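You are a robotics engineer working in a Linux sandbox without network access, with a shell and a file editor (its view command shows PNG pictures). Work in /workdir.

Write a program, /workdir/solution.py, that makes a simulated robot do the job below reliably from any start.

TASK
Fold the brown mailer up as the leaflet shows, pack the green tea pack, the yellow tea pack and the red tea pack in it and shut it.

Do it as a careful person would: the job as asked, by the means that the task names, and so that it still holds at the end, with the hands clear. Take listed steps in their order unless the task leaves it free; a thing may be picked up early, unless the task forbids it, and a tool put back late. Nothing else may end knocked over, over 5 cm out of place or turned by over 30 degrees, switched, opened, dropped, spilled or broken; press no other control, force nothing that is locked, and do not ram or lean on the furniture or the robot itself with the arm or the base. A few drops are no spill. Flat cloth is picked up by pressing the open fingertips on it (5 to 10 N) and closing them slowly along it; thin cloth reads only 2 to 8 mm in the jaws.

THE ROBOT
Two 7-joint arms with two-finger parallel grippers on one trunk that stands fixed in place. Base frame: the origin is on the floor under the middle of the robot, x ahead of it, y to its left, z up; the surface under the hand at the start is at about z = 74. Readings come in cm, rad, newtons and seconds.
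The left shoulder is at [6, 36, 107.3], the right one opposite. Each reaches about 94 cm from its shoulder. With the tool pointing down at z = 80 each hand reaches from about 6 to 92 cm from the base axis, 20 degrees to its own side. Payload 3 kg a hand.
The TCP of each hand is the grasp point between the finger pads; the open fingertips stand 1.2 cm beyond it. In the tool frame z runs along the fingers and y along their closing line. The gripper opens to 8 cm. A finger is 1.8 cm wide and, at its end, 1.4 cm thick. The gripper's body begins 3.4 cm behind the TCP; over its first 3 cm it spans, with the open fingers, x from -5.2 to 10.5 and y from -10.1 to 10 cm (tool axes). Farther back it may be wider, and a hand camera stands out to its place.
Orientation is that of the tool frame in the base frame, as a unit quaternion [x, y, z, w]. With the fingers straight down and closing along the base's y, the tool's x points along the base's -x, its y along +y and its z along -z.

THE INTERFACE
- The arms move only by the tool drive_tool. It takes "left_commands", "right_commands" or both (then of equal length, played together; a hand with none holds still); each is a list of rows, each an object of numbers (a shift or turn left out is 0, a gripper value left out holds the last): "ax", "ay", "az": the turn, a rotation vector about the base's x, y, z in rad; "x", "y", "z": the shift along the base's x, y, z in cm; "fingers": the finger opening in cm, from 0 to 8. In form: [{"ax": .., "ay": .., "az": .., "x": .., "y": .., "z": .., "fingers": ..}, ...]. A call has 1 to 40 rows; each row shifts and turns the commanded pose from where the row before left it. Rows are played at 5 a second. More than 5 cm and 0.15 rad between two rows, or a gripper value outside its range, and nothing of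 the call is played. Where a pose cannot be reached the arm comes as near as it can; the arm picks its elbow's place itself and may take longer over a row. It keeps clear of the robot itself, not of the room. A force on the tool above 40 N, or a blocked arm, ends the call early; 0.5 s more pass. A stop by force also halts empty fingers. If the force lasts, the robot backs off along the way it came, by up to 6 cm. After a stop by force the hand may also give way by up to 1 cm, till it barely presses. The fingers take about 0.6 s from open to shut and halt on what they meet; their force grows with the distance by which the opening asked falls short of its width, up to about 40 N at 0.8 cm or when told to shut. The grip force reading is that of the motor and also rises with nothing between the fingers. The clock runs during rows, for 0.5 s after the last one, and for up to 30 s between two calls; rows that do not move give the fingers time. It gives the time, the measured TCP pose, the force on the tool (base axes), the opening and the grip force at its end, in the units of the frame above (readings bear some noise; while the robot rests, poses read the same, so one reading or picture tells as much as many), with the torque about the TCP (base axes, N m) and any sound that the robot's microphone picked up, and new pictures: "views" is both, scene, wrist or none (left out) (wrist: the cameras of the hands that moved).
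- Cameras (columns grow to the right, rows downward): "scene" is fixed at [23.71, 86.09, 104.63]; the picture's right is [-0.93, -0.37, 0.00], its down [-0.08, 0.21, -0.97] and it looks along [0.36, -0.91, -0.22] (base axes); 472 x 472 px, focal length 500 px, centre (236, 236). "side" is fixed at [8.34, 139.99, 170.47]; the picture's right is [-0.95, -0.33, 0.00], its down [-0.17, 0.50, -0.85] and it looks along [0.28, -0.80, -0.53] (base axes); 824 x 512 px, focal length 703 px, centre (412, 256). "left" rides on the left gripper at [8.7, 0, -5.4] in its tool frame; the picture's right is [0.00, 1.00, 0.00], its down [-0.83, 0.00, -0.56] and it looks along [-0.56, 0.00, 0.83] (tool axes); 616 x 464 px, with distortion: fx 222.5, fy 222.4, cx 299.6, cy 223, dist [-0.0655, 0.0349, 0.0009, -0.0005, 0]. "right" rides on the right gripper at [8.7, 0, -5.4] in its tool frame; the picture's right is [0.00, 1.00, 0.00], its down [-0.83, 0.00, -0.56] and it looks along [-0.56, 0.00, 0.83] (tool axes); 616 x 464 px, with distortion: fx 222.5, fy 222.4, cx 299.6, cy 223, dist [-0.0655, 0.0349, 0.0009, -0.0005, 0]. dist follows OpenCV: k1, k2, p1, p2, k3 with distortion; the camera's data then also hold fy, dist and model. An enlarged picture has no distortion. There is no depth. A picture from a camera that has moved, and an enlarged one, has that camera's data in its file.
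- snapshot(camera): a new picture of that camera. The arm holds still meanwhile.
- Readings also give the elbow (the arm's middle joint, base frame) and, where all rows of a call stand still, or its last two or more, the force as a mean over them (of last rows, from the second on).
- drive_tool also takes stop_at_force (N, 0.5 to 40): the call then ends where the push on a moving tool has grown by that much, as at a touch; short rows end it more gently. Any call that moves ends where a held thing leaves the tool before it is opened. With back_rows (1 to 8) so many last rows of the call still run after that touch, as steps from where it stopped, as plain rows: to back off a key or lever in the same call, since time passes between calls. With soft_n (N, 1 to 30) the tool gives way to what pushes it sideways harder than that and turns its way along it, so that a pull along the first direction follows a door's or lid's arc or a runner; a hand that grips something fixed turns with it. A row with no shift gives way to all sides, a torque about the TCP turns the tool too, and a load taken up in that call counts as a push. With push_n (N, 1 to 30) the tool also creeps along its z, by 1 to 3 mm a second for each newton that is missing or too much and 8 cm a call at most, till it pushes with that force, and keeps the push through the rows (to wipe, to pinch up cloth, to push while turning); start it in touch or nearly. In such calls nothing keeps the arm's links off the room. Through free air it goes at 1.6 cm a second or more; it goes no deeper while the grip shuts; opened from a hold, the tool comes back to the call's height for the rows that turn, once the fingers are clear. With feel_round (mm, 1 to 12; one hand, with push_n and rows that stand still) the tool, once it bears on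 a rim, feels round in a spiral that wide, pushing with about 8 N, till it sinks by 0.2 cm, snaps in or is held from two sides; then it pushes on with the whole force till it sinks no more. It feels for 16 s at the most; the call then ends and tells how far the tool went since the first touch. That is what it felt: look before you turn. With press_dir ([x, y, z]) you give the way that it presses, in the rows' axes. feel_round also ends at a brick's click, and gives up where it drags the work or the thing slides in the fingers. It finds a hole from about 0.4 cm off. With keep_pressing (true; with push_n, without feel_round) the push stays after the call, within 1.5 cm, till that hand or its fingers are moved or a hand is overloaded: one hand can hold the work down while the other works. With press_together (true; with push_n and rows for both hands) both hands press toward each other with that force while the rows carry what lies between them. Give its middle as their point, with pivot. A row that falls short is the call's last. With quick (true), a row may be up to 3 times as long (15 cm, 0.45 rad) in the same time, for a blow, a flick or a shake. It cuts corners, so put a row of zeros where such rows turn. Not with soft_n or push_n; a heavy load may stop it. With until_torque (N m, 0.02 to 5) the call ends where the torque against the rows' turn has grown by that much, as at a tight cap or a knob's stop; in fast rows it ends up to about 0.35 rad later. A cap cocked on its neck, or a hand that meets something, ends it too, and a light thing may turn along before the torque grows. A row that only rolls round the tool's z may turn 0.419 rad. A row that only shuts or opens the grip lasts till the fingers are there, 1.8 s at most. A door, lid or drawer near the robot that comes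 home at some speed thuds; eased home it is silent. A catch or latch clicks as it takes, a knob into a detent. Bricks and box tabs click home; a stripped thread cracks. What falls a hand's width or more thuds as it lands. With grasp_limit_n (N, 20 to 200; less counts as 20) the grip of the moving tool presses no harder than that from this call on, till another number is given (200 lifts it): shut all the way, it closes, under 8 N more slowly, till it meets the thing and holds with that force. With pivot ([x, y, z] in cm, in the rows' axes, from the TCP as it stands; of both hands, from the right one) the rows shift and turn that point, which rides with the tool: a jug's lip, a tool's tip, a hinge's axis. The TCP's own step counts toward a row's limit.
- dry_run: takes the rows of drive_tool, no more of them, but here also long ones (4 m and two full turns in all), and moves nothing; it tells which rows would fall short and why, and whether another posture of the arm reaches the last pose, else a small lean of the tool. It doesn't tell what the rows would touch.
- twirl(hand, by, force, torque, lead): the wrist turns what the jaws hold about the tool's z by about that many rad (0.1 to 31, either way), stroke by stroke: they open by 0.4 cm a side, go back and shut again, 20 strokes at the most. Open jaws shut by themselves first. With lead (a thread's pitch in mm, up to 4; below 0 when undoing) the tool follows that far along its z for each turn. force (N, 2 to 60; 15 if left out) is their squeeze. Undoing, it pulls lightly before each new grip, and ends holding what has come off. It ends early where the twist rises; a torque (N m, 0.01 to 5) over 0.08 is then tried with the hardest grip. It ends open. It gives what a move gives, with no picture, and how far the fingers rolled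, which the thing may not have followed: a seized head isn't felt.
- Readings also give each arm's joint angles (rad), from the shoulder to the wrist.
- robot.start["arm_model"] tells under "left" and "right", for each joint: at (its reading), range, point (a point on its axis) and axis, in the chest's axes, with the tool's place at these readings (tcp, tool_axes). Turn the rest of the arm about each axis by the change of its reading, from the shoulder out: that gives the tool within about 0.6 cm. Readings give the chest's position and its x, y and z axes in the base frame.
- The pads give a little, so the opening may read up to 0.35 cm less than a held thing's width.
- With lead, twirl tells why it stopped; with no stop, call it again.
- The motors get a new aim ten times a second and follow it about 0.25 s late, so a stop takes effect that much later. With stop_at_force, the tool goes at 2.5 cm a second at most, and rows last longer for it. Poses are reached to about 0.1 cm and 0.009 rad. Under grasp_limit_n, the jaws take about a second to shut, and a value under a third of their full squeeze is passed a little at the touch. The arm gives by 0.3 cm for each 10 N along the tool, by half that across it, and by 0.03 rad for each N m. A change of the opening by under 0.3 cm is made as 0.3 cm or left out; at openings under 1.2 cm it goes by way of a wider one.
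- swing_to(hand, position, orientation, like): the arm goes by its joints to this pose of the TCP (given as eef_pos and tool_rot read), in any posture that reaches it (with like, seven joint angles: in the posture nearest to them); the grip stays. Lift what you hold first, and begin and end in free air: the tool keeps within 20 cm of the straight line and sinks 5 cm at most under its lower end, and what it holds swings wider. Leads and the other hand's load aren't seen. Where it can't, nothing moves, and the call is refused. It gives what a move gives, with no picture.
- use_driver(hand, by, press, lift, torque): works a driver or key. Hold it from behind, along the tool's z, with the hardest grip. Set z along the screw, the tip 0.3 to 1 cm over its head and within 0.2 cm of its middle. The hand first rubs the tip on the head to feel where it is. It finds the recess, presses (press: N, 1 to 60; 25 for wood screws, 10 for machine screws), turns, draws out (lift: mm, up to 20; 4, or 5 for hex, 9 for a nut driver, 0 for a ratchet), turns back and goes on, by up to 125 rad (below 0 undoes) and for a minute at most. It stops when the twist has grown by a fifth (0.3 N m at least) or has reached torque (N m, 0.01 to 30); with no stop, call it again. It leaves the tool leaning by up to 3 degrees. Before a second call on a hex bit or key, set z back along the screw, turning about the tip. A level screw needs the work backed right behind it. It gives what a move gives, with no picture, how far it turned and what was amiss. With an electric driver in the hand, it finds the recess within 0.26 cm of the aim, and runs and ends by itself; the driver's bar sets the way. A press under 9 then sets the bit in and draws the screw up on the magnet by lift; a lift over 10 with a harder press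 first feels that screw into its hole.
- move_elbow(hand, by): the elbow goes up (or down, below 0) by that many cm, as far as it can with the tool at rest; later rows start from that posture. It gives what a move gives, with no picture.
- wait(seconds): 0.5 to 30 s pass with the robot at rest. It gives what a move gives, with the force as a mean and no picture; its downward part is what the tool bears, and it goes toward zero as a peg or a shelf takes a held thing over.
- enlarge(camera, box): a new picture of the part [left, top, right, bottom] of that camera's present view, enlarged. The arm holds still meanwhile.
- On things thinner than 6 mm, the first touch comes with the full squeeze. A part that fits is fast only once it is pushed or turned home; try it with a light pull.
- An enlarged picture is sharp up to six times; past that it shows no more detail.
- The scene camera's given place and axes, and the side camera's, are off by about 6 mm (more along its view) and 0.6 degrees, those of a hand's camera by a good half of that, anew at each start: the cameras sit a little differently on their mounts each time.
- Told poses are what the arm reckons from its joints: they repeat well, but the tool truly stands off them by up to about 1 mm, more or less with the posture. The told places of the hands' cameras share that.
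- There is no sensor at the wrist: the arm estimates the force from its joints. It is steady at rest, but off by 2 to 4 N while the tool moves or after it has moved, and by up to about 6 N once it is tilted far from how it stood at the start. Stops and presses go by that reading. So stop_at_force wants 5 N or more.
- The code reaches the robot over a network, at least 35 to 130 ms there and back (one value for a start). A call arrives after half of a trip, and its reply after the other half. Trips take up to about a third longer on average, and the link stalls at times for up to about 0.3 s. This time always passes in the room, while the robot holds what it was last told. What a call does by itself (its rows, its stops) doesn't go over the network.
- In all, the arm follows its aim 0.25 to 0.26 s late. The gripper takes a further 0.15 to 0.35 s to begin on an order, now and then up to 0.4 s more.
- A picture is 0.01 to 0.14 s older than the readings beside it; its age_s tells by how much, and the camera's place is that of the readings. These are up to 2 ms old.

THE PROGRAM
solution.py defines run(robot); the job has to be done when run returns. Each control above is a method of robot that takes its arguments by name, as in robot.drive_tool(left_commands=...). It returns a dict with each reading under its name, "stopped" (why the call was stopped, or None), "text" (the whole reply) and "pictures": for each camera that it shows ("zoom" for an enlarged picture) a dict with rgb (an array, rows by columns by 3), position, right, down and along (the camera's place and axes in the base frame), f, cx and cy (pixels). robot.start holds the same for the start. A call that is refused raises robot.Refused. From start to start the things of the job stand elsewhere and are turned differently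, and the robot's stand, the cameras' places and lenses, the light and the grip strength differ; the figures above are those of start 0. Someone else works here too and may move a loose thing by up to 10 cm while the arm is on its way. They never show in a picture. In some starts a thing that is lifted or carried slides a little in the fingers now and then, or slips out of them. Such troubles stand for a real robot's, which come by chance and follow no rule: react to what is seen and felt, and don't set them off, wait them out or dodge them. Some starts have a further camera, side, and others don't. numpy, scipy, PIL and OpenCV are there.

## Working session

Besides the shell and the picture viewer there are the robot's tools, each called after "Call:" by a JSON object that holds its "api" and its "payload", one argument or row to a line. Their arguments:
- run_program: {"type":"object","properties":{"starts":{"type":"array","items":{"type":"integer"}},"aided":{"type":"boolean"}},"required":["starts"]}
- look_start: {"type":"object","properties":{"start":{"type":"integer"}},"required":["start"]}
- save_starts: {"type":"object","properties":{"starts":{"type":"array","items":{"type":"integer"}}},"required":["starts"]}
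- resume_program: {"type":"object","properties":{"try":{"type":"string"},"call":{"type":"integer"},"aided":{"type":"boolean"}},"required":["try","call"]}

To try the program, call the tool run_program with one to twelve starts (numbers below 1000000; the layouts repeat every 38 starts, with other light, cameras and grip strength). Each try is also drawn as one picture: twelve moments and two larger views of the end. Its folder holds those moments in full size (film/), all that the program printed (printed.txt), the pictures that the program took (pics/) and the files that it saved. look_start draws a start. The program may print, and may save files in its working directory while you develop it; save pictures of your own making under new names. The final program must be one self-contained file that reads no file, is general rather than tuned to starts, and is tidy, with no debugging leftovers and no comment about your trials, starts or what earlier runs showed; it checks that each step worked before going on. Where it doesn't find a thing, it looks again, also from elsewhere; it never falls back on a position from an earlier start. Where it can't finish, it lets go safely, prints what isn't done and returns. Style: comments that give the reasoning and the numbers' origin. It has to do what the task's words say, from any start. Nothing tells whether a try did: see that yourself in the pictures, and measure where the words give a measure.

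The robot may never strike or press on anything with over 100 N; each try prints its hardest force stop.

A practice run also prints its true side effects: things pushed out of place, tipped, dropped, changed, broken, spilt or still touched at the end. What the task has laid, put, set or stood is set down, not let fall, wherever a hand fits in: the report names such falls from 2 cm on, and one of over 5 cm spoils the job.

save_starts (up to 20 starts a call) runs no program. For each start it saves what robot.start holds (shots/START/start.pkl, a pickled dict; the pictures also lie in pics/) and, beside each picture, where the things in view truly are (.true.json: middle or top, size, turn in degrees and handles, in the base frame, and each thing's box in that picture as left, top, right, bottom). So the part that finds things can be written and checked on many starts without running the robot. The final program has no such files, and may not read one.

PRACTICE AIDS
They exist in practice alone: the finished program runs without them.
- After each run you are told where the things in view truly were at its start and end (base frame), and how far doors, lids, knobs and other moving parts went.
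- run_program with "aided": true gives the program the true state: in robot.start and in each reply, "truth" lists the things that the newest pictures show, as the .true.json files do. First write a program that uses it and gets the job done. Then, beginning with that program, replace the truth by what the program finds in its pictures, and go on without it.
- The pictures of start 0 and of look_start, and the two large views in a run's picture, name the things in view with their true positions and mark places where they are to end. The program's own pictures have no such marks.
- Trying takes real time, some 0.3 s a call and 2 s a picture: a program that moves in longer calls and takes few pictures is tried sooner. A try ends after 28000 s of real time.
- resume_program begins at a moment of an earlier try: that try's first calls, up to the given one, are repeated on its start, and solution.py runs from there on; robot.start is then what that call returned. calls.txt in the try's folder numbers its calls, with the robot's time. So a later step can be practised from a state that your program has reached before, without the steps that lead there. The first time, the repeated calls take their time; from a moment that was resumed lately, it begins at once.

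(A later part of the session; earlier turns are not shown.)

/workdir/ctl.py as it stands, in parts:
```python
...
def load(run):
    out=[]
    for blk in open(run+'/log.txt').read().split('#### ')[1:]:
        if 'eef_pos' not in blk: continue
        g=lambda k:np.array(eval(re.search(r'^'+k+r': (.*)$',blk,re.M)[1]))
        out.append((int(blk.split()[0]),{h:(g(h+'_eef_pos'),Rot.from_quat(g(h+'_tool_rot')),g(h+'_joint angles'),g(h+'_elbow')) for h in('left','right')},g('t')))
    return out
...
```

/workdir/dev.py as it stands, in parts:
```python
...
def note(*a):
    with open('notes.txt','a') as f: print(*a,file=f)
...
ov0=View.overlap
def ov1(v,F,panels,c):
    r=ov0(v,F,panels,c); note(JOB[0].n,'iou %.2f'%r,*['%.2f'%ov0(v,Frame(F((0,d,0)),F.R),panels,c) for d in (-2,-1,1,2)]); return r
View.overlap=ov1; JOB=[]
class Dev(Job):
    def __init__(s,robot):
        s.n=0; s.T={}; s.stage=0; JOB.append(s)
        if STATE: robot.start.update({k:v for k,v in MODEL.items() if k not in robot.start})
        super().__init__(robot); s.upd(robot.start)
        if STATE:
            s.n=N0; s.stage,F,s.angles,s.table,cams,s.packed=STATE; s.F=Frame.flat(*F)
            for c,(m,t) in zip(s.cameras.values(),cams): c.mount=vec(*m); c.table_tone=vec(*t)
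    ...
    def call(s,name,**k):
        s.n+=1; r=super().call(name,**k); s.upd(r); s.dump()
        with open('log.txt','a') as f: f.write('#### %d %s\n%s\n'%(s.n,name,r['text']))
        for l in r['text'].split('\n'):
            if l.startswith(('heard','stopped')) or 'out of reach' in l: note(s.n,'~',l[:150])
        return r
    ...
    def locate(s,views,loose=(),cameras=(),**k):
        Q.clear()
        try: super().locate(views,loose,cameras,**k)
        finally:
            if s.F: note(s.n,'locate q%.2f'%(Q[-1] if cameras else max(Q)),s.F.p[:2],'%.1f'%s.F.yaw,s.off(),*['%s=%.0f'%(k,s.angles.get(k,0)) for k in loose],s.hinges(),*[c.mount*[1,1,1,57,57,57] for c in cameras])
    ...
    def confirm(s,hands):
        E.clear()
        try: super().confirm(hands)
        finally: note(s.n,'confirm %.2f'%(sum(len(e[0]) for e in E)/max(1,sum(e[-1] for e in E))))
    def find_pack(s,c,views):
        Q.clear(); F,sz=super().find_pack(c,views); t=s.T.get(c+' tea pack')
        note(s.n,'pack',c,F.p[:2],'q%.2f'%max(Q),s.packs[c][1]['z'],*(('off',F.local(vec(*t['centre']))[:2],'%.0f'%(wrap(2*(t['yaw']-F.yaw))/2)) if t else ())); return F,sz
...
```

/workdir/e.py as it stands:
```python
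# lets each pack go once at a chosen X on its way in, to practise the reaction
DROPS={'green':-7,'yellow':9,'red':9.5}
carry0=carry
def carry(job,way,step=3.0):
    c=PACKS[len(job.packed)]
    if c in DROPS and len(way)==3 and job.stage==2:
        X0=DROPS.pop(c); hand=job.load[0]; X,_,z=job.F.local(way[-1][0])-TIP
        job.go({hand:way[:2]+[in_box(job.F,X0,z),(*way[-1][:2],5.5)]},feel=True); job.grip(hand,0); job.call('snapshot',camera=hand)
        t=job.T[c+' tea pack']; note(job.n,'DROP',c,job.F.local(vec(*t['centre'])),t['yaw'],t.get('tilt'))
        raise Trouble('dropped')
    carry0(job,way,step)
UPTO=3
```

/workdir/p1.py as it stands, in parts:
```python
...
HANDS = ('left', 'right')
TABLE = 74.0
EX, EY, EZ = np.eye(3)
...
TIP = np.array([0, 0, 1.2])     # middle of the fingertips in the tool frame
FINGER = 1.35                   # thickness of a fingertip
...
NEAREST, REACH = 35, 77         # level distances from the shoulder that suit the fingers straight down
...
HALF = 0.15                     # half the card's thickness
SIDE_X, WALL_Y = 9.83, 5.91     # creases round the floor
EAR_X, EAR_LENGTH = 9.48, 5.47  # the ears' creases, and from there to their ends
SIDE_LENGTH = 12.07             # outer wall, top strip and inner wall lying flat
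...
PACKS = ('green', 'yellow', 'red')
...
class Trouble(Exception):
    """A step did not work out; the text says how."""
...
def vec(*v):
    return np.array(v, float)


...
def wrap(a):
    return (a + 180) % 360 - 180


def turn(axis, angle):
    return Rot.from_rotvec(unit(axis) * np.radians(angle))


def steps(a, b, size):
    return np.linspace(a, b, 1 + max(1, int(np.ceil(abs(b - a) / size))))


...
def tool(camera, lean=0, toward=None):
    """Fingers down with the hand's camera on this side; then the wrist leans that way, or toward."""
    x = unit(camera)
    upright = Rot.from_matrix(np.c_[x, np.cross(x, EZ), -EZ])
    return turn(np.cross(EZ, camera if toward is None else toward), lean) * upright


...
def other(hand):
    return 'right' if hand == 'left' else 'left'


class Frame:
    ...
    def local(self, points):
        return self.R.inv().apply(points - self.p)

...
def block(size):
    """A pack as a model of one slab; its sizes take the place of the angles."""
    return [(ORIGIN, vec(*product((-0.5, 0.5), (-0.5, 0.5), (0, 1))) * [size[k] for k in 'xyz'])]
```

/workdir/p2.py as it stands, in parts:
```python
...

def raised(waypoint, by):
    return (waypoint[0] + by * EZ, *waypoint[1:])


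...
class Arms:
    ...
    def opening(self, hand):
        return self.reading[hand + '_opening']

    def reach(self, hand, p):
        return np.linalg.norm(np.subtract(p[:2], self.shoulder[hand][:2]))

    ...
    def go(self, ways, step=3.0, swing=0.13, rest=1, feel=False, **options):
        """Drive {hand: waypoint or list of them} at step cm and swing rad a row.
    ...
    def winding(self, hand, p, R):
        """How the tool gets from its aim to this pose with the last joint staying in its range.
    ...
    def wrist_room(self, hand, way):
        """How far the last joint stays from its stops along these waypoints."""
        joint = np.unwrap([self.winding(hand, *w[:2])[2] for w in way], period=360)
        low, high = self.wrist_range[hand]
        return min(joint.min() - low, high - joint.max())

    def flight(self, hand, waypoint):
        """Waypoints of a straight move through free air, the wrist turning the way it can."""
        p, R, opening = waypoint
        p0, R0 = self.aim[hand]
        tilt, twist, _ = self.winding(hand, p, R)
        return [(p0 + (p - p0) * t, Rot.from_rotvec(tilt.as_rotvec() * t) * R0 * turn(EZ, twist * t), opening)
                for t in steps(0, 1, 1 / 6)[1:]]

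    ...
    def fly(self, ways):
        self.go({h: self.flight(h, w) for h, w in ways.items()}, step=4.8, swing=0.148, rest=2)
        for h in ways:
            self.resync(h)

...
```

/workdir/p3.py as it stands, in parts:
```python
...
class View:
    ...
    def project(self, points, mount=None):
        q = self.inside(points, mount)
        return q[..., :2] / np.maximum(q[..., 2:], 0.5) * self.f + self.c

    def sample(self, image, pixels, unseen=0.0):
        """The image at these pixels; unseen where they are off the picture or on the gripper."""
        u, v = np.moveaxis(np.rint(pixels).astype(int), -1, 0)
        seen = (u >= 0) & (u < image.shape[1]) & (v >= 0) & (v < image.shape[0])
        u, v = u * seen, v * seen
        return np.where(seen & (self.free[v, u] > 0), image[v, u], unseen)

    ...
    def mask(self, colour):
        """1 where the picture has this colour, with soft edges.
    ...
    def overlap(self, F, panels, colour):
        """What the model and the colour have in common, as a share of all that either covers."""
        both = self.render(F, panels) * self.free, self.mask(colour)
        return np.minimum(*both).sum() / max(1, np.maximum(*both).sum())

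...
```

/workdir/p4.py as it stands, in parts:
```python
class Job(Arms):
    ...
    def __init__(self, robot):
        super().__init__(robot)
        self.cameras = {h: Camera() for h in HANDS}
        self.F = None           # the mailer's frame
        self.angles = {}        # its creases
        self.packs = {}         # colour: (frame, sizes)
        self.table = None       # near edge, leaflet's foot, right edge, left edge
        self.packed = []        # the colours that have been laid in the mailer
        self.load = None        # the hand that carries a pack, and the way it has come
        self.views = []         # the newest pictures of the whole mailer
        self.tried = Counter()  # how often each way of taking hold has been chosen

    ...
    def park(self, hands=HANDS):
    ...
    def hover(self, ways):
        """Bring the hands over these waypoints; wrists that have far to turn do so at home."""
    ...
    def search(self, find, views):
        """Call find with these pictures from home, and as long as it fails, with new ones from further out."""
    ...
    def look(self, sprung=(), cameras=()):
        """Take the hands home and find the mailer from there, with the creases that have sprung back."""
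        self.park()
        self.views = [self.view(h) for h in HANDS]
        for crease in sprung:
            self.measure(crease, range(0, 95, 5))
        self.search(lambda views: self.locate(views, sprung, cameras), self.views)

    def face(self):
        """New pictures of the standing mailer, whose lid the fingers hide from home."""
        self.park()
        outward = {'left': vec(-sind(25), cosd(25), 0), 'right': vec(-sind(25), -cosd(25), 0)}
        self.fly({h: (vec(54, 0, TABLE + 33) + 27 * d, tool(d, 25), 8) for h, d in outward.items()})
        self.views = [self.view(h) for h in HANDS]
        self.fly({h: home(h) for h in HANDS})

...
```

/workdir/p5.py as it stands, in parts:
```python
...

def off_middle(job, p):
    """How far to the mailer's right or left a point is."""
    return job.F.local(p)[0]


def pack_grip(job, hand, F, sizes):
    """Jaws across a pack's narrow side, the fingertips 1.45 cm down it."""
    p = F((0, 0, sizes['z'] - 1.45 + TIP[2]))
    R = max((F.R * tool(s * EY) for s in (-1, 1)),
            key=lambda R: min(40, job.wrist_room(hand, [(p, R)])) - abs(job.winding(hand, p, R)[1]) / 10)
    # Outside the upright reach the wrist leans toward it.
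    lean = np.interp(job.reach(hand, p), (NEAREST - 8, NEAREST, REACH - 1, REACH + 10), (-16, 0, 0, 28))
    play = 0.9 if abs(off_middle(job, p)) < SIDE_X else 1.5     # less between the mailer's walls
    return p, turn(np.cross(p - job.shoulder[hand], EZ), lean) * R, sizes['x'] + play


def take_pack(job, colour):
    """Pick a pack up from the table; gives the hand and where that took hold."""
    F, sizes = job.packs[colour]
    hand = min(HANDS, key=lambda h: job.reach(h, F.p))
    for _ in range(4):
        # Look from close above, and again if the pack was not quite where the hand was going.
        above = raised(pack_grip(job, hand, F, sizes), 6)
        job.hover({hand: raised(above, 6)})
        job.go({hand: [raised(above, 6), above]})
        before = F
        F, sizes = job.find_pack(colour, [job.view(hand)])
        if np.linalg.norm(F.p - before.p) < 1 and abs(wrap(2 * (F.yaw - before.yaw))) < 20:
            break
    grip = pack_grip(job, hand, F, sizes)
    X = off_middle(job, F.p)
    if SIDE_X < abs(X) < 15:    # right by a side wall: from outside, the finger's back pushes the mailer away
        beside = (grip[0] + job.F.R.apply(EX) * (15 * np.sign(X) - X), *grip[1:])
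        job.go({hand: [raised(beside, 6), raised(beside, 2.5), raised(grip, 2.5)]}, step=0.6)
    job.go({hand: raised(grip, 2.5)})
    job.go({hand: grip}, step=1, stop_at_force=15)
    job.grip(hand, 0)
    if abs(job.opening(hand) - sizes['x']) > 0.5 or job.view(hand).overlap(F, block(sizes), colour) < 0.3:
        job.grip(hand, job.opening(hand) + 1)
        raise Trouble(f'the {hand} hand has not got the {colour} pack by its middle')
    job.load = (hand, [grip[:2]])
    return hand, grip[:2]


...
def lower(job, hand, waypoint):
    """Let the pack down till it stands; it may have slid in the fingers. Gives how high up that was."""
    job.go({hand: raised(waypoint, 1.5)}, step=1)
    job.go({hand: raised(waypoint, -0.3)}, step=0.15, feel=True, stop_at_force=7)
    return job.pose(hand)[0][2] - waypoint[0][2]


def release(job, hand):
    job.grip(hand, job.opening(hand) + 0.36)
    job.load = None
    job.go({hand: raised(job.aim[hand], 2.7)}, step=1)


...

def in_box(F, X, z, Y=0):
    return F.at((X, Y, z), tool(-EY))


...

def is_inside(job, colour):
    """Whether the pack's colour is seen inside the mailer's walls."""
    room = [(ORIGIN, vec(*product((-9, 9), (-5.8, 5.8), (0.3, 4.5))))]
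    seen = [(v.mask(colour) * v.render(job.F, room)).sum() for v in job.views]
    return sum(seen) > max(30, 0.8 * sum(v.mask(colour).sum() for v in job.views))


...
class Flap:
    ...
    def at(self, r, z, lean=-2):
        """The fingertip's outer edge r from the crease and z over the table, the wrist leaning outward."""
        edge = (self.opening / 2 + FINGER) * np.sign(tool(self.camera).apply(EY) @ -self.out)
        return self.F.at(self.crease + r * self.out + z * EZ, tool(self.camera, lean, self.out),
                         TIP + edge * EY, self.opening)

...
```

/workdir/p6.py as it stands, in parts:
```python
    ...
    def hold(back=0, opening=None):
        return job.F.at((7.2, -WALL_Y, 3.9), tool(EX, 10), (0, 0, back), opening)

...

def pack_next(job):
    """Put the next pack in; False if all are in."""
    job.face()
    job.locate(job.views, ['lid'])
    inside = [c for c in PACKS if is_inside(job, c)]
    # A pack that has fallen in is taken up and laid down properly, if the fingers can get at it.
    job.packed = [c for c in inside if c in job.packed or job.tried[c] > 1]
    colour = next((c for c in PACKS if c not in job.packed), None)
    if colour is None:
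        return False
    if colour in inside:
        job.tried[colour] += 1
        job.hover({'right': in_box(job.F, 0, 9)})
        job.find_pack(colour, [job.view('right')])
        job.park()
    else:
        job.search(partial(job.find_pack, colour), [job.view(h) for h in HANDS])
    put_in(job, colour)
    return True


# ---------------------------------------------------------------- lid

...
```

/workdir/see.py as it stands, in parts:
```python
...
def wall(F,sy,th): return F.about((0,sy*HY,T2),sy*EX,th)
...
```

```bash
cd /workdir && mkdir -p old/c15 && cp p?.py old/c15/ && python - <<'E'
import re
s=open('p5.py').read()
a=s.index('def off_middle'); b=s.index('def carry')
s=s[:a]+'''def pack_grip(job, hand, F, sizes):
    """Jaws across a pack's narrow side, the fingertips 1.45 cm down it."""
    p = F((0, 0, sizes['z'] - 1.45 + TIP[2]))
    R = max((F.R * tool(s * EY) for s in (-1, 1)),
            key=lambda R: min(40, job.wrist_room(hand, [(p, R)])) - abs(job.winding(hand, p, R)[1]) / 10)
    # Outside the upright reach the wrist leans toward it.
    lean = np.interp(job.reach(hand, p), (NEAREST - 8, NEAREST, REACH - 1, REACH + 10), (-16, 0, 0, 28))
    return p, turn(np.cross(p - job.shoulder[hand], EZ), lean) * R, sizes['x'] + 1.5


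def take_pack(job, colour, aside=(0, 0, 0)):
    """Pick a pack up from the table, coming down that far aside of it; gives the hand and where it took hold."""
    F, sizes = job.packs[colour]
    hand = min(HANDS, key=lambda h: job.reach(h, F.p))
    for _ in range(4):
        # Look from close above, and again if the pack was not quite where the hand was going.
        above = shifted(raised(pack_grip(job, hand, F, sizes), 6), aside)
        job.fly({hand: raised(above, 6)})
        job.go({hand: above})
        before = F
        F, sizes = job.find_pack(colour, [job.view(hand)])
        if np.linalg.norm(F.p - before.p) < 1 and abs(wrap(2 * (F.yaw - before.yaw))) < 20:
            break
    grip = pack_grip(job, hand, F, sizes)
    job.go({hand: shifted(raised(grip, 2.5), aside)})
    job.go({hand: [raised(grip, 2.5), grip]}, step=1, stop_at_force=15)
    job.grip(hand, 0)
    # It may have been moved since that look. The mailer has 1.9 cm to spare at either end of it.
    view = job.view(hand)
    off = max(range(-3, 4), key=lambda y: view.overlap(Frame(F((0, y, 0)), F.R), block(sizes), colour))
    if abs(job.opening(hand) - sizes['x']) > 0.5 or abs(off) > 1:
        job.grip(hand, job.opening(hand) + 1)
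        raise Trouble(f'the {hand} hand has not got the {colour} pack by its middle')
    job.load = (hand, [grip[:2]])
    return hand, grip[:2]


'''+s[b:]
a=s.index('def in_box'); b=s.index('def is_inside')
s=s[:a]+'''def in_box(F, X, z, Y=0, opening=None):
    return F.at((X, Y, z), tool(-EY), TIP, opening)


def put_in(job, colour, X):
    """Lay a pack in the mailer, this far right of its middle."""
    # Within 24 cm of that middle, where a pack may have slipped out, the gripper would come down on a wing.
    F = job.F
    lies = F.local(job.packs[colour][0].p)[0]
    aside = F.R.apply(EX) * np.sign(lies) * max(0, 24 - abs(lies))
    hand, grip = take_pack(job, colour, aside)
    side = 1 if hand == 'right' else -1
    tips = grip[0][2] - TABLE - TIP[2] + 2 * HALF      # the fingertips' height with the pack on the floor
    carry(job, [raised(grip, 1.5), shifted(raised(grip, 4.5), aside)])
    # Low over the table and in front of the lid's wing, then up beside the wall and over it.
    carry(job, job.flight(hand, in_box(F, 27 * side, tips + 4.2, 2.5)))
    job.confirm([other(hand)])
    carry(job, [in_box(F, 17 * side, tips + 4.2), in_box(F, 15 * side, tips + 7.4), in_box(F, X, tips + 7.4)])
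    if lower(job, hand, in_box(F, X, tips)) > 1.3:
        raise Trouble(f'something in the mailer is in the way of the {colour} pack')
    release(job, hand)


def widest_gap(job, colours):
    """The ends of the widest free stretch of the mailer's floor, seen from above."""
    job.hover({'right': in_box(job.F, 0, 16, opening=8)})
    view, xs = job.view('right'), steps(-INNER_X, INNER_X, 0.1)
    seen = sum(view.mask(c) for c in colours)
    # A place is taken where a pack's colour covers both its foot and its top.
    grid = [(X, Y, z) for X in xs for Y in range(-4, 6) for z in (0.5, 3.1)]
    taken = view.sample(seen, view.project(job.F(grid))).reshape(len(xs), -1, 2).min(2).max(1) > 0.5
    faces = np.r_[-INNER_X, xs[taken], INNER_X]
    i = np.diff(faces).argmax()
    return faces[i:i + 2]


def find_room(job, inside):
    """Where the next pack can go, from the left to the right; None if the others had to be shoved aside first.

    With the fingers round it a pack takes up 3.5 cm to either side, and their backs keep it 4.75 cm from a side wall.
    """
    left, right = widest_gap(job, inside) if inside else (-INNER_X, INNER_X)
    X = -4.1 if left == -INNER_X else min(left + 3.9, 4.25) if right == INNER_X else 0
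    tight = [s for s, face in ((-1, left), (1, right)) if s * (face - X) < 3.5]
    if not tight:
        return X
    middle = np.clip((left + right) / 2, -5.9, 5.9)
    job.go({'right': [in_box(job.F, middle, 14, opening=0), in_box(job.F, middle, 7)]})
    job.go({'right': in_box(job.F, middle, 1.9)}, step=1, stop_at_force=10)
    for s in tight:
        job.go({'right': in_box(job.F, X + s * (3.9 - FINGER), 1.9)}, step=0.25)
    job.go({'right': in_box(job.F, X, 1.9)})
    return None


'''+s[b:]
s=s.replace("product((-9, 9), (-5.8","product((-INNER_X, INNER_X), (-5.8")
open('p5.py','w').write(s)

s=open('p6.py').read()
a=s.index('def pack_next'); b=s.index('# ---------------------------------------------------------------- lid')
s=s[:a]+'''def pack_next(job):
    """The next step toward all packs lying in the mailer; False once they do."""
    job.face()
    job.locate(job.views, ['lid'])
    inside = [c for c in PACKS if is_inside(job, c)]
    colour = next((c for c in PACKS if c not in inside), None)
    if colour is None:
        return False
    X = find_room(job, inside)
    if X is not None:
        job.park()
        job.search(partial(job.find_pack, colour), [job.view(h) for h in HANDS])
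        put_in(job, colour, X)
    return True


'''+s[b:]
open('p6.py','w').write(s)

s=open('p4.py').read()
s=s.replace("        self.packed = []        # the colours that have been laid in the mailer\n","")
open('p4.py','w').write(s)
s=open('p2.py').read()
s=s.replace('''def raised(waypoint, by):
    return (waypoint[0] + by * EZ, *waypoint[1:])
''','''def shifted(waypoint, by):
    return (waypoint[0] + by, *waypoint[1:])


def raised(waypoint, by):
    return shifted(waypoint, by * EZ)
''')
open('p2.py','w').write(s)
s=open('p1.py').read()
s=s.replace("EAR_X, EAR_LENGTH =","INNER_X = 9.0                   # the faces of the rolled side walls\nEAR_X, EAR_LENGTH =",1)
open('p1.py','w').write(s)

s=open('dev.py').read()
s=s.replace("s.n=0; s.T={};","s.n=0; s.packed=[]; s.T={};")
s=s.replace("""    r=ov0(v,F,panels,c); note(JOB[0].n,'iou %.2f'%r,*['%.2f'%ov0(v,Frame(F((0,d,0)),F.R),panels,c) for d in (-2,-1,1,2)]); return r
""","""    r=ov0(v,F,panels,c); OV.append('%.2f'%r)
    if len(OV)==7: note(JOB[0].n,'iou',*OV); OV.clear()
    return r
OV=[]
gap0=widest_gap
def widest_gap(job,cs):
    r=gap0(job,cs); note(job.n,'gap',r,*['%s %s %.0f'%(c,job.F.local(vec(*t['centre'])),wrap(2*(t['yaw']-job.F.yaw))/2) for c in cs for t in [job.T.get(c+' tea pack')] if t]); return r
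""")
open('dev.py','w').write(s)
E
echo "UPTO=3" > e.py; ./mk res 125_start1010 246 e.py; python -c "import solution"; cat nv.py; ls runs | tail -12
```

```text
"""nv.py RUN[_START] [fromcall] [-a|-m]: compact digest of each start of a run"""
import sys,glob,re
S={'set_aside':'as','put_in':'in','fold_ear':'ear','slide_blank':'slide','raise_walls':'walls','roll_side':'roll','lock_side':'lock','change_hands':'ch','turn_ear_in':'ear4','fold_wing':'wing','start_tuck':'t1','crease_tuck':'t2','shut_lid':'shut'}
for d in sorted(glob.glob('runs/%s*'%sys.argv[1].replace('_','_start')) if '_' not in sys.argv[1] else ['runs/'+sys.argv[1].replace('_','_start')]):
    out=['## '+d[5:]]; A=int(sys.argv[2]) if len(sys.argv)>2 and sys.argv[2][0]!='-' else 0; last=None; seen={}
    for l in open(d+'/notes.txt'):
        l=re.sub(r'\s+',' ',l).replace('[ ','[').replace(' ]',']').replace(', ',',').strip(); n,k=l.split()[:2]
        if int(n)<A: continue
        if '-a' in sys.argv: out.append('\n'+l[:170]); continue
        if k=='>>': w=l.split('>> ')[1].split(); out.append('%s:%s%s'%(n,S.get(w[0],w[0].upper()),w[1][:1] if len(w)>1 and w[1][0]!='[' else ''))
        elif k=='==' and ' 1 ' in l: out.append(l.split(' 1 ')[-1])
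        elif k=='confirm': out.append('c'+l.split()[2][1:] if float(l.split()[2])<.85 else '')
        elif k=='locate':
            q=float(re.search(r'q(\S+)',l)[1]); m=re.search(r'off \[(\S+) (\S+)\] (\S+)',l)
            if q<.78: out.append('q%.2f'%q)
            if m and (max(abs(float(m[1])),abs(float(m[2])))>.3 or abs(float(m[3]))>1) and int(n)>9: out.append(m[0])
            for a,v in re.findall(r'\b([A-Z]+)=(\S+)',l):
                v=int(v)
                if abs(seen.get(a,0)-v)>2 and not (88<=v<=93 and a!='L') and not (a=='TF' and (15<=v<=20 or 50<=v<=58)): out.append('%s=%d'%(a,v))
                seen[a]=v
        elif k=='measure': out.append(l.split('measure ')[1].replace("'",'').replace(' ','') if 'lid' in l or 'wall' in l else '')
        elif k=='pack':
            m=re.search(r'off \[(\S+) (\S+)\]',l)
            out.append(l[len(n)+6:][:60] if float(re.search(r'q(\S+)',l)[1])<.7 or ' 3.0' not in l else '')
        elif k=='moved': out.append('' if '-m' not in sys.argv else l[len(n):].replace(' tea pack',''))
        elif k=='~': out.append('' if 'as much as was asked' in l else 'cc' if l.endswith('heard: click,click') else '!%s %s'%(n,re.sub(r'stopped in row \d+ |the force on the tool passed its limit at |\(the readings.*|; the commanded.*| hand','',l[len(n)+3:])[:50]))
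        elif k=='iou': out.append(l[len(n)+1:])
        elif k=='drift' or k=='==' or k=='lay0.00': pass
        else: out.append(l[:200])
    print(' '.join(o for o in out if o).replace(' \n','\n'))
124_start1008
124_start1009
124_start1010
124_start1011
125_start1008
125_start1010
125_start1011
126_start1010
127_start1010
128_start1010
129_start1010
130_start1010
```

Call:
{"api": "resume_program", "payload": {
  "try": "125_start1010",
  "call": 246,
  "aided": true
}}

```text
start 1010: the program ran to its end; ended at 835 s after 170 calls; force stops 0; side effects: none; picture: runs/131_start1010/film.png
truly, at the start (base frame, cm): brown mailer middle [51.4, -3.3, 74.1], turned -96.0 degrees; green tea pack middle [74.6, 15.4, 75.5], turned 50.0 degrees; brown mailer inside top [51.8, -3.3, 74.3], turned -96.0 degrees; yellow tea pack middle [62.4, -28.5, 75.5], turned 13.0 degrees; red tea pack middle [72.8, -30.9, 75.5], turned -13.0 degrees; brown mailer left back ear middle [61.3, 7.9, 74.1], turned to 0.0 degrees (shut 90.0, open 0.0); brown mailer left lid wing middle [70.0, 5.7, 74.1], turned to 0.0 degrees (shut 90.0, open 0.0); brown mailer left wall top middle [53.1, 12.6, 74.1], turned to 0.0 degrees (shut 90.0, open 0.0); brown mailer left outer wall middle [52.7, 9.4, 74.1], turned to -0.0 degrees (shut 90.0, open 0.0); brown mailer left inner wall middle [53.4, 15.8, 74.1], turned to 0.0 degrees (shut 90.0, open 0.0); brown mailer back wall middle [60.2, -4.2, 74.1], turned to -0.0 degrees (shut 90.0, open 0.0); brown mailer right inner wall middle [49.4, -22.3, 74.1], turned to 0.0 degrees (shut 90.0, open 0.0); brown mailer lid middle [68.8, -5.1, 74.1], turned to -0.0 degrees (shut 90.0, open 0.0); brown mailer right wall top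 middle [49.8, -19.2, 74.1], turned to 0.0 degrees (shut 90.0, open 0.0); brown mailer left front ear middle [44.1, 9.7, 74.1], turned to -0.0 degrees (shut 90.0, open 0.0); brown mailer right outer wall middle [50.1, -16.0, 74.1], turned to -0.0 degrees (shut 90.0, open 0.0)
truly, at the end (base frame, cm): brown mailer middle [51.2, 0.0, 74.1], turned -105.0 degrees; green tea pack middle [52.8, 5.4, 75.8], turned 75.0 degrees; brown mailer inside top [51.6, -0.1, 74.3], turned -105.0 degrees; yellow tea pack middle [52.0, 1.5, 75.8], turned -105.0 degrees; red tea pack middle [50.5, -4.3, 75.8], turned -104.0 degrees; brown mailer right lid wing middle [54.2, -12.0, 85.8], turned to 0.2 degrees (shut 90.0, open 0.0); brown mailer left lid wing middle [59.7, 9.0, 85.8], turned to 0.1 degrees (shut 90.0, open 0.0); brown mailer tuck flap middle [57.0, -1.5, 94.0], turned to -0.0 degrees (shut 90.0, open 0.0); brown mailer right wall top middle [48.7, -9.2, 80.0], turned to 88.7 degrees (shut 90.0, open 0.0); brown mailer left wall top middle [53.6, 9.2, 80.0], turned to 88.5 degrees (shut 90.0, open 0.0); brown mailer left front ear middle [50.4, 10.1, 76.9], turned to 89.5 degrees (shut 90.0, open 0.0); brown mailer right outer wall middle [48.7, -9.5, 77.1], turned to 89.5 degrees (shut 90.0, open 0.0); brown mailer left outer wall middle [53.7, 9.6, 77.1], turned to 89.5 degrees (shut 90.0, open 0.0); brown mailer right inner wall middle [48.8, -8.8, 77.1], turned to 90.6 degrees (shut 90.0, open 0.0); brown mailer lid middle [57.0, -1.5, 85.7], turned to 0.1 degrees (shut 90.0, open 0.0); brown mailer left inner wall middle [53.5, 8.9, 77.1], turned to 90.8 degrees (shut 90.0, open 0.0)
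truly, parts that move: brown mailer left back ear turns from 90 (shut) to 0 (open) degrees: 0 at the start, 0 to 89.5 on the way, 89.5 at the end; brown mailer left lid wing turns from 90 (shut) to 0 (open) degrees: 0 at the start, 0 to 0.1 on the way, 0.1 at the end; brown mailer left wall top turns from 90 (shut) to 0 (open) degrees: 0 at the start, 0 to 88.5 on the way, 88.5 at the end; brown mailer left outer wall turns from 90 (shut) to 0 (open) degrees: -0 at the start, -0 to 89.5 on the way, 89.5 at the end; brown mailer left inner wall turns from 90 (shut) to 0 (open) degrees: 0 at the start, 0 to 90.8 on the way, 90.8 at the end; brown mailer back wall turns from 90 (shut) to 0 (open) degrees: -0 at the start, -0 to 89.4 on the way, 89.4 at the end; brown mailer right inner wall turns from 90 (shut) to 0 (open) degrees: 0 at the start, 0 to 90.6 on the way, 90.6 at the end; brown mailer lid turns from 90 (shut) to 0 (open) degrees: -0 at the start, -0 to 0.1 on the way, 0.1 at the end
Trying again, as stopped in row 4 (right hand): the force on the tool changed by as much as was asked; the commanded pose now lies on the row's line, as far along as the tool got.
done 416
```

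```bash
cd /workdir && python nv.py 131_1010 246 -a | cut -c1-200 | grep -v "^$" | head -70
```

```text
## 131_start1010
246 == stage 2 (40.0,85.0,-65.0,59.0)
253 locate q0.87 [51.22 -0.03] -104.4 off [0. -0.12] -0.6 lid=-0 FW=90 LIW=91 LOW=90 LWT=88 RIW=91 ROW=90 RWT=89
255 pack green [78.01 21.14] q0.82 3.0 off [-0.24 0.08] -2
255 >> put_in green -4.1
258 pack green [77.69 21.11] q1.00 3.0 off [-0.02 -0.15] -0
262 iou 0.43 0.53 0.67 0.82 0.66 0.52 0.40
263 moved green tea pack [77.9,21.0,75.5] [77.8,21.0,80.0] 50.0 0
264 moved green tea pack [77.8,21.0,80.0] [60.5,25.5,80.0] 76.0 0
265 confirm 1.00
266 moved green tea pack [60.5,25.4,80.0] [52.3,3.8,83.2] 75.0 0
267 moved green tea pack [52.3,3.8,83.2] [52.4,3.9,77.3] 75.0 0
268 moved green tea pack [52.4,3.9,77.3] [52.4,3.8,75.8] 75.0 0
268 ~ stopped in row 12 (left hand): the force on the tool changed by as much as was asked; the commanded pose now lies on the row's line,as far along as t
278 locate q0.86 [51.24 -0.04] -104.4 off [-0.01 -0.15] -0.6 lid=-0 FW=90 LIW=91 LOW=90 LWT=88 RIW=91 ROW=90 RWT=89
281 gap [-1.9 9.] green [-4.01 0.17 1.8] -1
285 pack yellow [63.18 -34.89] q0.99 3.0 off [-0.15 0.12] 0
285 >> put_in yellow 2.0000000000000004
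288 pack yellow [63.34 -35.03] q1.00 3.0 off [-0.28 0.3] 0
289 moved yellow tea pack [63.0,-34.8,75.5] [58.8,-31.6,75.5] 12.0 0
290 ~ stopped in row 4 (right hand): the force on the tool changed by as much as was asked; the commanded pose now lies on the row's line,as far along as t
290 >> let_go
299 locate q0.90 [51.24 -0.05] -104.6 off [-0.02 -0.15] -0.4 lid=-0 FW=90 LIW=91 LOW=90 LWT=88 RIW=91 ROW=90 RWT=89
302 gap [-1.9 9.] green [-4.02 0.15 1.8] -0
306 pack yellow [58.92 -31.65] q0.94 3.0 off [0.1 -0.08] -0
306 >> put_in yellow 2.0000000000000004
309 pack yellow [59.11 -31.7] q1.00 3.0 off [-0.28 0.16] -1
313 iou 0.39 0.51 0.65 0.77 0.65 0.52 0.43
314 moved yellow tea pack [59.1,-31.5,75.5] [59.1,-31.4,80.0] 13.0 0
315 moved yellow tea pack [59.1,-31.4,80.0] [47.1,-26.9,80.0] -104.0 0
316 confirm 1.00
317 moved yellow tea pack [47.1,-26.9,80.0] [51.1,-1.9,83.1] -104.0 0
318 moved yellow tea pack [51.1,-1.9,83.1] [51.1,-2.0,77.3] -104.0 0
319 moved yellow tea pack [51.1,-2.0,77.3] [51.1,-2.0,75.8] -104.0 0
319 ~ stopped in row 12 (right hand): the force on the tool changed by as much as was asked; the commanded pose now lies on the row's line,as far along as
329 locate q0.88 [51.28 -0.04] -104.5 off [-0.02 -0.09] -0.5 lid=-0 FW=90 LIW=91 LOW=90 LWT=88 RIW=91 ROW=90 RWT=89
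332 gap [4.3 9.] green [-4. 0.12 1.8] -0 yellow [1.94 0.32 1.8] 1
335 moved green tea pack [52.4,3.8,75.8] [52.8,5.3,75.8] 75.0 0
335 moved yellow tea pack [51.1,-2.0,75.8] [52.0,1.4,75.8] -105.0 0
343 locate q0.88 [51.27 -0.] -104.5 off [0.02 -0.07] -0.5 lid=-0 FW=90 LIW=91 LOW=90 LWT=88 RIW=91 ROW=90 RWT=89
346 gap [0.8 9.] green [-5.51 0.15 1.8] -0 yellow [-1.54 0.35 1.8] -0
357 locate q0.89 [51.26 -0.01] -104.6 off [0. -0.06] -0.4 lid=-0 FW=90 LIW=91 LOW=90 LWT=88 RIW=91 ROW=90 RWT=89
360 gap [0.8 9.] green [-5.53 0.15 1.8] -0 yellow [-1.55 0.36 1.8] -0
371 locate q0.86 [51.27 0.03] -104.4 off [0.05 -0.06] -0.6 lid=-0 FW=90 LIW=91 LOW=90 LWT=88 RIW=91 ROW=90 RWT=89
374 gap [0.8 9.] green [-5.48 0.17 1.8] -1 yellow [-1.51 0.37 1.8] -1
385 locate q0.87 [51.28 0.01] -104.5 off [0.03 -0.08] -0.5 lid=-0 FW=90 LIW=91 LOW=90 LWT=88 RIW=91 ROW=90 RWT=89
388 gap [0.6 9.] green [-5.6 0.12 1.8] -1 yellow [-1.63 0.32 1.8] -1
393 pack red [72.98 -30.98] q0.91 3.0 off [-0.19 0.04] -0
393 >> put_in red 4.25
396 pack red [72.9 -31.13] q1.00 3.0 off [-0.15 0.2] 0
400 iou 0.39 0.51 0.66 0.80 0.66 0.52 0.43
401 moved red tea pack [72.9,-30.9,75.5] [72.9,-31.0,80.0] -13.0 0
402 moved red tea pack [72.9,-31.0,80.0] [47.2,-26.9,80.0] -104.0 0
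403 confirm 1.00
404 moved red tea pack [47.2,-26.9,80.0] [50.4,-4.3,83.2] -104.0 0
405 moved red tea pack [50.4,-4.3,83.2] [50.5,-4.4,77.3] -104.0 0
406 moved red tea pack [50.5,-4.4,77.3] [50.5,-4.3,75.8] -104.0 0
406 ~ stopped in row 13 (right hand): the force on the tool changed by as much as was asked; the commanded pose now lies on the row's line,as far along as
416 locate q0.86 [51.27 0.01] -104.3 off [0.03 -0.07] -0.7 lid=-0 FW=90 LIW=91 LOW=90 LWT=88 RIW=91 ROW=90 RWT=89
```

```bash
cd /workdir && python - <<'E'
s=open('p5.py').read()
s=s.replace("if s * (face - X) < 3.5]","if s * (face - X) < 3.45]").replace("X + s * (3.9 - FINGER)","X + s * (4.4 - FINGER)").replace("takes up 3.5 cm","takes up 3.45 cm")
open('p5.py','w').write(s)
E
cat > e_drop.py <<'E'
# lets each pack go once at a chosen X on its way in, to practise the reaction
DROPS=X0_
carry0=carry; put0=put_in; NOW=[None]
def put_in(job,c,X): NOW[0]=c; put0(job,c,X)
def carry(job,way,step=3.0):
    c=NOW[0]
    if c in DROPS and len(way)==3 and job.stage==2:
        X0=DROPS.pop(c); hand=job.load[0]; X,_,z=job.F.local(way[-1][0])-TIP
        job.go({hand:way[:2]+[in_box(job.F,X0,z),in_box(job.F,X0,z,0,5.5)]},feel=True); job.grip(hand,0); job.call('snapshot',camera=hand)
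        t=job.T[c+' tea pack']; note(job.n,'DROP',c,job.F.local(vec(*t['centre'])),t['yaw'],t.get('tilt'))
        raise Trouble('dropped')
    carry0(job,way,step)
UPTO=3
E
sed "s/X0_/{'green':-12.5,'yellow':6.3,'red':12.8}/" e_drop.py > e.py; ./mk res 125_start1010 246 e.py
```

```text
(no output)
```

Call:
{"api": "resume_program", "payload": {
  "try": "125_start1010",
  "call": 246,
  "aided": true
}}

```text
start 1010: the program ran to its end; ended at 912 s after 231 calls; force stops 0; side effects: tea jasmine was dropped, not set down; yellow tea pack was let fall 7 cm into its place; picture: runs/132_start1010/film.png
truly, at the start (base frame, cm): brown mailer middle [51.4, -3.3, 74.1], turned -96.0 degrees; green tea pack middle [74.6, 15.4, 75.5], turned 50.0 degrees; brown mailer inside top [51.8, -3.3, 74.3], turned -96.0 degrees; yellow tea pack middle [62.4, -28.5, 75.5], turned 13.0 degrees; red tea pack middle [72.8, -30.9, 75.5], turned -13.0 degrees; brown mailer left back ear middle [61.3, 7.9, 74.1], turned to 0.0 degrees (shut 90.0, open 0.0); brown mailer left lid wing middle [70.0, 5.7, 74.1], turned to 0.0 degrees (shut 90.0, open 0.0); brown mailer left wall top middle [53.1, 12.6, 74.1], turned to 0.0 degrees (shut 90.0, open 0.0); brown mailer left outer wall middle [52.7, 9.4, 74.1], turned to -0.0 degrees (shut 90.0, open 0.0); brown mailer left inner wall middle [53.4, 15.8, 74.1], turned to 0.0 degrees (shut 90.0, open 0.0); brown mailer back wall middle [60.2, -4.2, 74.1], turned to -0.0 degrees (shut 90.0, open 0.0); brown mailer right inner wall middle [49.4, -22.3, 74.1], turned to 0.0 degrees (shut 90.0, open 0.0); brown mailer lid middle [68.8, -5.1, 74.1], turned to -0.0 degrees (shut 90.0, open 0.0); brown mailer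 right wall top middle [49.8, -19.2, 74.1], turned to 0.0 degrees (shut 90.0, open 0.0); brown mailer left front ear middle [44.1, 9.7, 74.1], turned to -0.0 degrees (shut 90.0, open 0.0); brown mailer right outer wall middle [50.1, -16.0, 74.1], turned to -0.0 degrees (shut 90.0, open 0.0)
truly, at the end (base frame, cm): brown mailer middle [51.3, -0.4, 74.1], turned -104.0 degrees; green tea pack middle [52.9, 5.5, 75.8], turned 77.0 degrees; brown mailer inside top [51.7, -0.5, 74.3], turned -104.0 degrees; yellow tea pack middle [50.1, -7.1, 75.8], turned -104.0 degrees; red tea pack middle [51.7, -0.7, 75.8], turned -104.0 degrees; brown mailer right lid wing middle [54.5, -12.4, 85.8], turned to 0.2 degrees (shut 90.0, open 0.0); brown mailer left lid wing middle [59.7, 8.7, 85.8], turned to 0.1 degrees (shut 90.0, open 0.0); brown mailer tuck flap middle [57.2, -1.8, 94.0], turned to -0.0 degrees (shut 90.0, open 0.0); brown mailer right wall top middle [49.0, -9.7, 80.0], turned to 87.1 degrees (shut 90.0, open 0.0); brown mailer left wall top middle [53.5, 8.8, 80.0], turned to 87.7 degrees (shut 90.0, open 0.0); brown mailer right outer wall middle [48.9, -10.0, 77.1], turned to 89.5 degrees (shut 90.0, open 0.0); brown mailer left front ear middle [50.3, 9.6, 76.9], turned to 89.5 degrees (shut 90.0, open 0.0); brown mailer right inner wall middle [49.1, -9.3, 77.1], turned to 92.1 degrees (shut 90.0, open 0.0); brown mailer lid middle [57.1, -1.8, 85.7], turned to 0.0 degrees (shut 90.0, open 0.0); brown mailer left outer wall middle [53.6, 9.2, 77.1], turned to 89.5 degrees (shut 90.0, open 0.0); brown mailer left inner wall middle [53.5, 8.5, 77.1], turned to 91.6 degrees (shut 90.0, open 0.0)
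truly, parts that move: brown mailer left back ear turns from 90 (shut) to 0 (open) degrees: 0 at the start, 0 to 89.5 on the way, 89.5 at the end; brown mailer left lid wing turns from 90 (shut) to 0 (open) degrees: 0 at the start, 0 to 0.1 on the way, 0.1 at the end; brown mailer left wall top turns from 90 (shut) to 0 (open) degrees: 0 at the start, 0 to 88.5 on the way, 87.7 at the end; brown mailer left outer wall turns from 90 (shut) to 0 (open) degrees: -0 at the start, -0 to 89.5 on the way, 89.5 at the end; brown mailer left inner wall turns from 90 (shut) to 0 (open) degrees: 0 at the start, 0 to 91.6 on the way, 91.6 at the end; brown mailer back wall turns from 90 (shut) to 0 (open) degrees: -0 at the start, -0 to 89.5 on the way, 89.5 at the end; brown mailer right inner wall turns from 90 (shut) to 0 (open) degrees: 0 at the start, 0 to 92.1 on the way, 92.1 at the end; brown mailer lid turns from 90 (shut) to 0 (open) degrees: -0 at the start, -0 to 0.1 on the way, 0 at the end
Trying again, as dropped.
Trying again, as the left hand has not got the green pack by its middle.
Trying again, as stopped in row 17 (right hand): the held thing left the tool; the commanded pose is now the measured one.
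Trying again, as dropped.
Trying again, as dropped.
Trying again, as the mailer is not where it was.
done 477
```

```bash
cd /workdir && python nv.py 132_1010 246 -a | cut -c1-130 | grep -v "^$" | grep -v " moved \|confirm 1.00" | sed 's/ lid=-0 FW.*//; s/the force on the tool changed by as much.*/felt/' | head -70
```

```text
## 132_start1010
246 == stage 2 (40.0,85.0,-65.0,59.0)
253 locate q0.86 [51.22 -0.01] -104.4 off [0.02 -0.12] -0.6
255 pack green [78.07 21.11] q0.84 3.0 off [-0.25 0.15] -2
255 >> put_in green -4.1
258 pack green [77.68 21.11] q1.00 3.0 off [-0.01 -0.16] -0
262 iou 0.43 0.53 0.66 0.82 0.66 0.52 0.40
268 DROP green [-12.61 0.04 1.5] 76.0 0
268 >> let_go
277 locate q0.81 [51.22 -0.1] -104.5 off [-0.07 -0.14] -0.5
279 pack green [54.44 11.91] q1.00 3.0 off [0.27 0.11] -0
279 >> put_in green -4.1
282 pack green [54.24 12.09] q1.00 3.0 off [0.14 -0.13] -0
286 iou 0.01 0.03 0.06 0.08 0.12 0.15 0.19
287 >> let_go
295 locate q0.84 [50.7 -2.93] -103.6 off [-0.1 -0.13] -0.4 lid=-0 BW=89 FW=90 LIW=92 LOW=90 LWT=88 RIW=91 ROW=90 RWT=89
297 pack green [50.26 15.39] q0.85 3.0 off [0.08 0.09] 3
297 >> put_in green -4.1
300 pack green [50.06 15.51] q1.00 3.0 off [0.03 -0.14] 1
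304 iou 0.42 0.52 0.65 0.82 0.68 0.53 0.41
310 ~ stopped in row 12 (left hand): felt
320 locate q0.84 [50.7 -2.91] -103.5 off [-0.08 -0.13] -0.5 lid=-0 BW=90 FW=90 LIW=92 LOW=90 LWT=88 RIW=91 ROW=90 RWT=89
323 gap [-2. 9.] green [-4.06 0.15 1.8] 1
327 pack yellow [63.18 -34.9] q0.97 3.0 off [-0.15 0.14] 1
327 >> put_in yellow 1.9
330 pack yellow [63.32 -34.99] q1.00 3.0 off [-0.27 0.25] -0
334 iou 0.40 0.52 0.66 0.81 0.65 0.52 0.43
336 ~ stopped in row 17 (right hand): the held thing left the tool; the commanded pose is now the measured one
336 >> let_go
345 locate q0.85 [50.71 -2.92] -103.6 off [-0.09 -0.14] -0.4 lid=-0 BW=90 FW=90 LIW=92 LOW=90 LWT=88 RIW=91 ROW=90 RWT=89
348 gap [-2.1 9.] green [-4.06 0.13 1.8] 1
352 pack yellow [50.4 -31.07] q0.93 3.0 off [0.07 -0.01] -0
352 >> put_in yellow 1.8000000000000003
355 pack yellow [50.16 -31.08] q1.00 3.0 off [0.04 -0.25] 0
359 iou 0.43 0.52 0.65 0.80 0.66 0.52 0.39
365 DROP yellow [6.49 0.32 1.8] -104.0 0
365 >> let_go
374 locate q0.85 [50.72 -2.92] -103.6 off [-0.09 -0.14] -0.4 lid=-0 BW=90 FW=90 LIW=92 LOW=90 LWT=88 RIW=91 ROW=90 RWT=89
377 gap [-2. 4.5] green [-4.06 0.13 1.8] 1 yellow [6.49 0.31 1.8] -0
388 locate q0.87 [50.74 -2.93] -103.7 off [-0.1 -0.17] -0.3 lid=0 BW=90 FW=90 LIW=92 LOW=90 LWT=88 RIW=91 ROW=90 RWT=89
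391 gap [-4.3 4.4] green [-6.33 0.07 1.8] -0 yellow [6.48 0.3 1.8] -0
395 pack red [73. -30.98] q0.91 3.0 off [-0.21 0.04] -0
395 >> put_in red 0
398 pack red [72.93 -31.12] q1.00 3.0 off [-0.17 0.19] -0
402 iou 0.39 0.51 0.65 0.80 0.65 0.52 0.43
408 DROP red [12.71 0.07 1.5] -104.0 0
408 >> let_go
417 locate q0.81 [50.7 -2.91] -103.8 off [-0.08 -0.12] -0.2 lid=-0 BW=90 FW=90 LIW=92 LOW=90 LWT=88 RIW=91 ROW=90 RWT=89
420 gap [-4.3 4.5] green [-6.32 0.1 1.8] -0 yellow [6.49 0.36 1.8] -0
424 pack red [47.79 -15.22] q0.84 3.0 off [-0.07 -0.03] -0
424 >> put_in red 0
427 pack red [47.52 -15.24] q1.00 3.0 off [0.01 -0.29] -1
431 iou 0.43 0.52 0.65 0.81 0.66 0.51 0.39
434 confirm 0.37
434 >> let_go
437 ~ stopped in row 12 (right hand): felt
447 locate q0.85 [51.33 -0.5] -103.7 off [-0.09 -0.05] -0.3 lid=-0 BW=90 FW=90 LIW=92 LOW=90 LWT=88 RIW=92 ROW=90 RWT=87
450 gap [-4.2 4.7] green [-6.2 0.1 1.8] 1 yellow [6.7 0.37 1.8] -0
454 pack red [47.83 -15.3] q1.00 3.0 off [-0.08 -0.09] -1
454 >> put_in red 0
457 pack red [47.56 -15.32] q1.00 3.0 off [0. -0.34] -1
461 iou 0.43 0.52 0.65 0.80 0.65 0.51 0.39
467 ~ stopped in row 12 (right hand): felt
477 locate q0.87 [51.39 -0.47] -103.5 off [-0.05 -0.1] -0.5
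```

```bash
cd /workdir && ./mk && python -c "import solution" && (python -m pyflakes solution.py 2>/dev/null; wc -l solution.py; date)
```

```text
1494 solution.py
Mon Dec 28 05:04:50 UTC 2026
```

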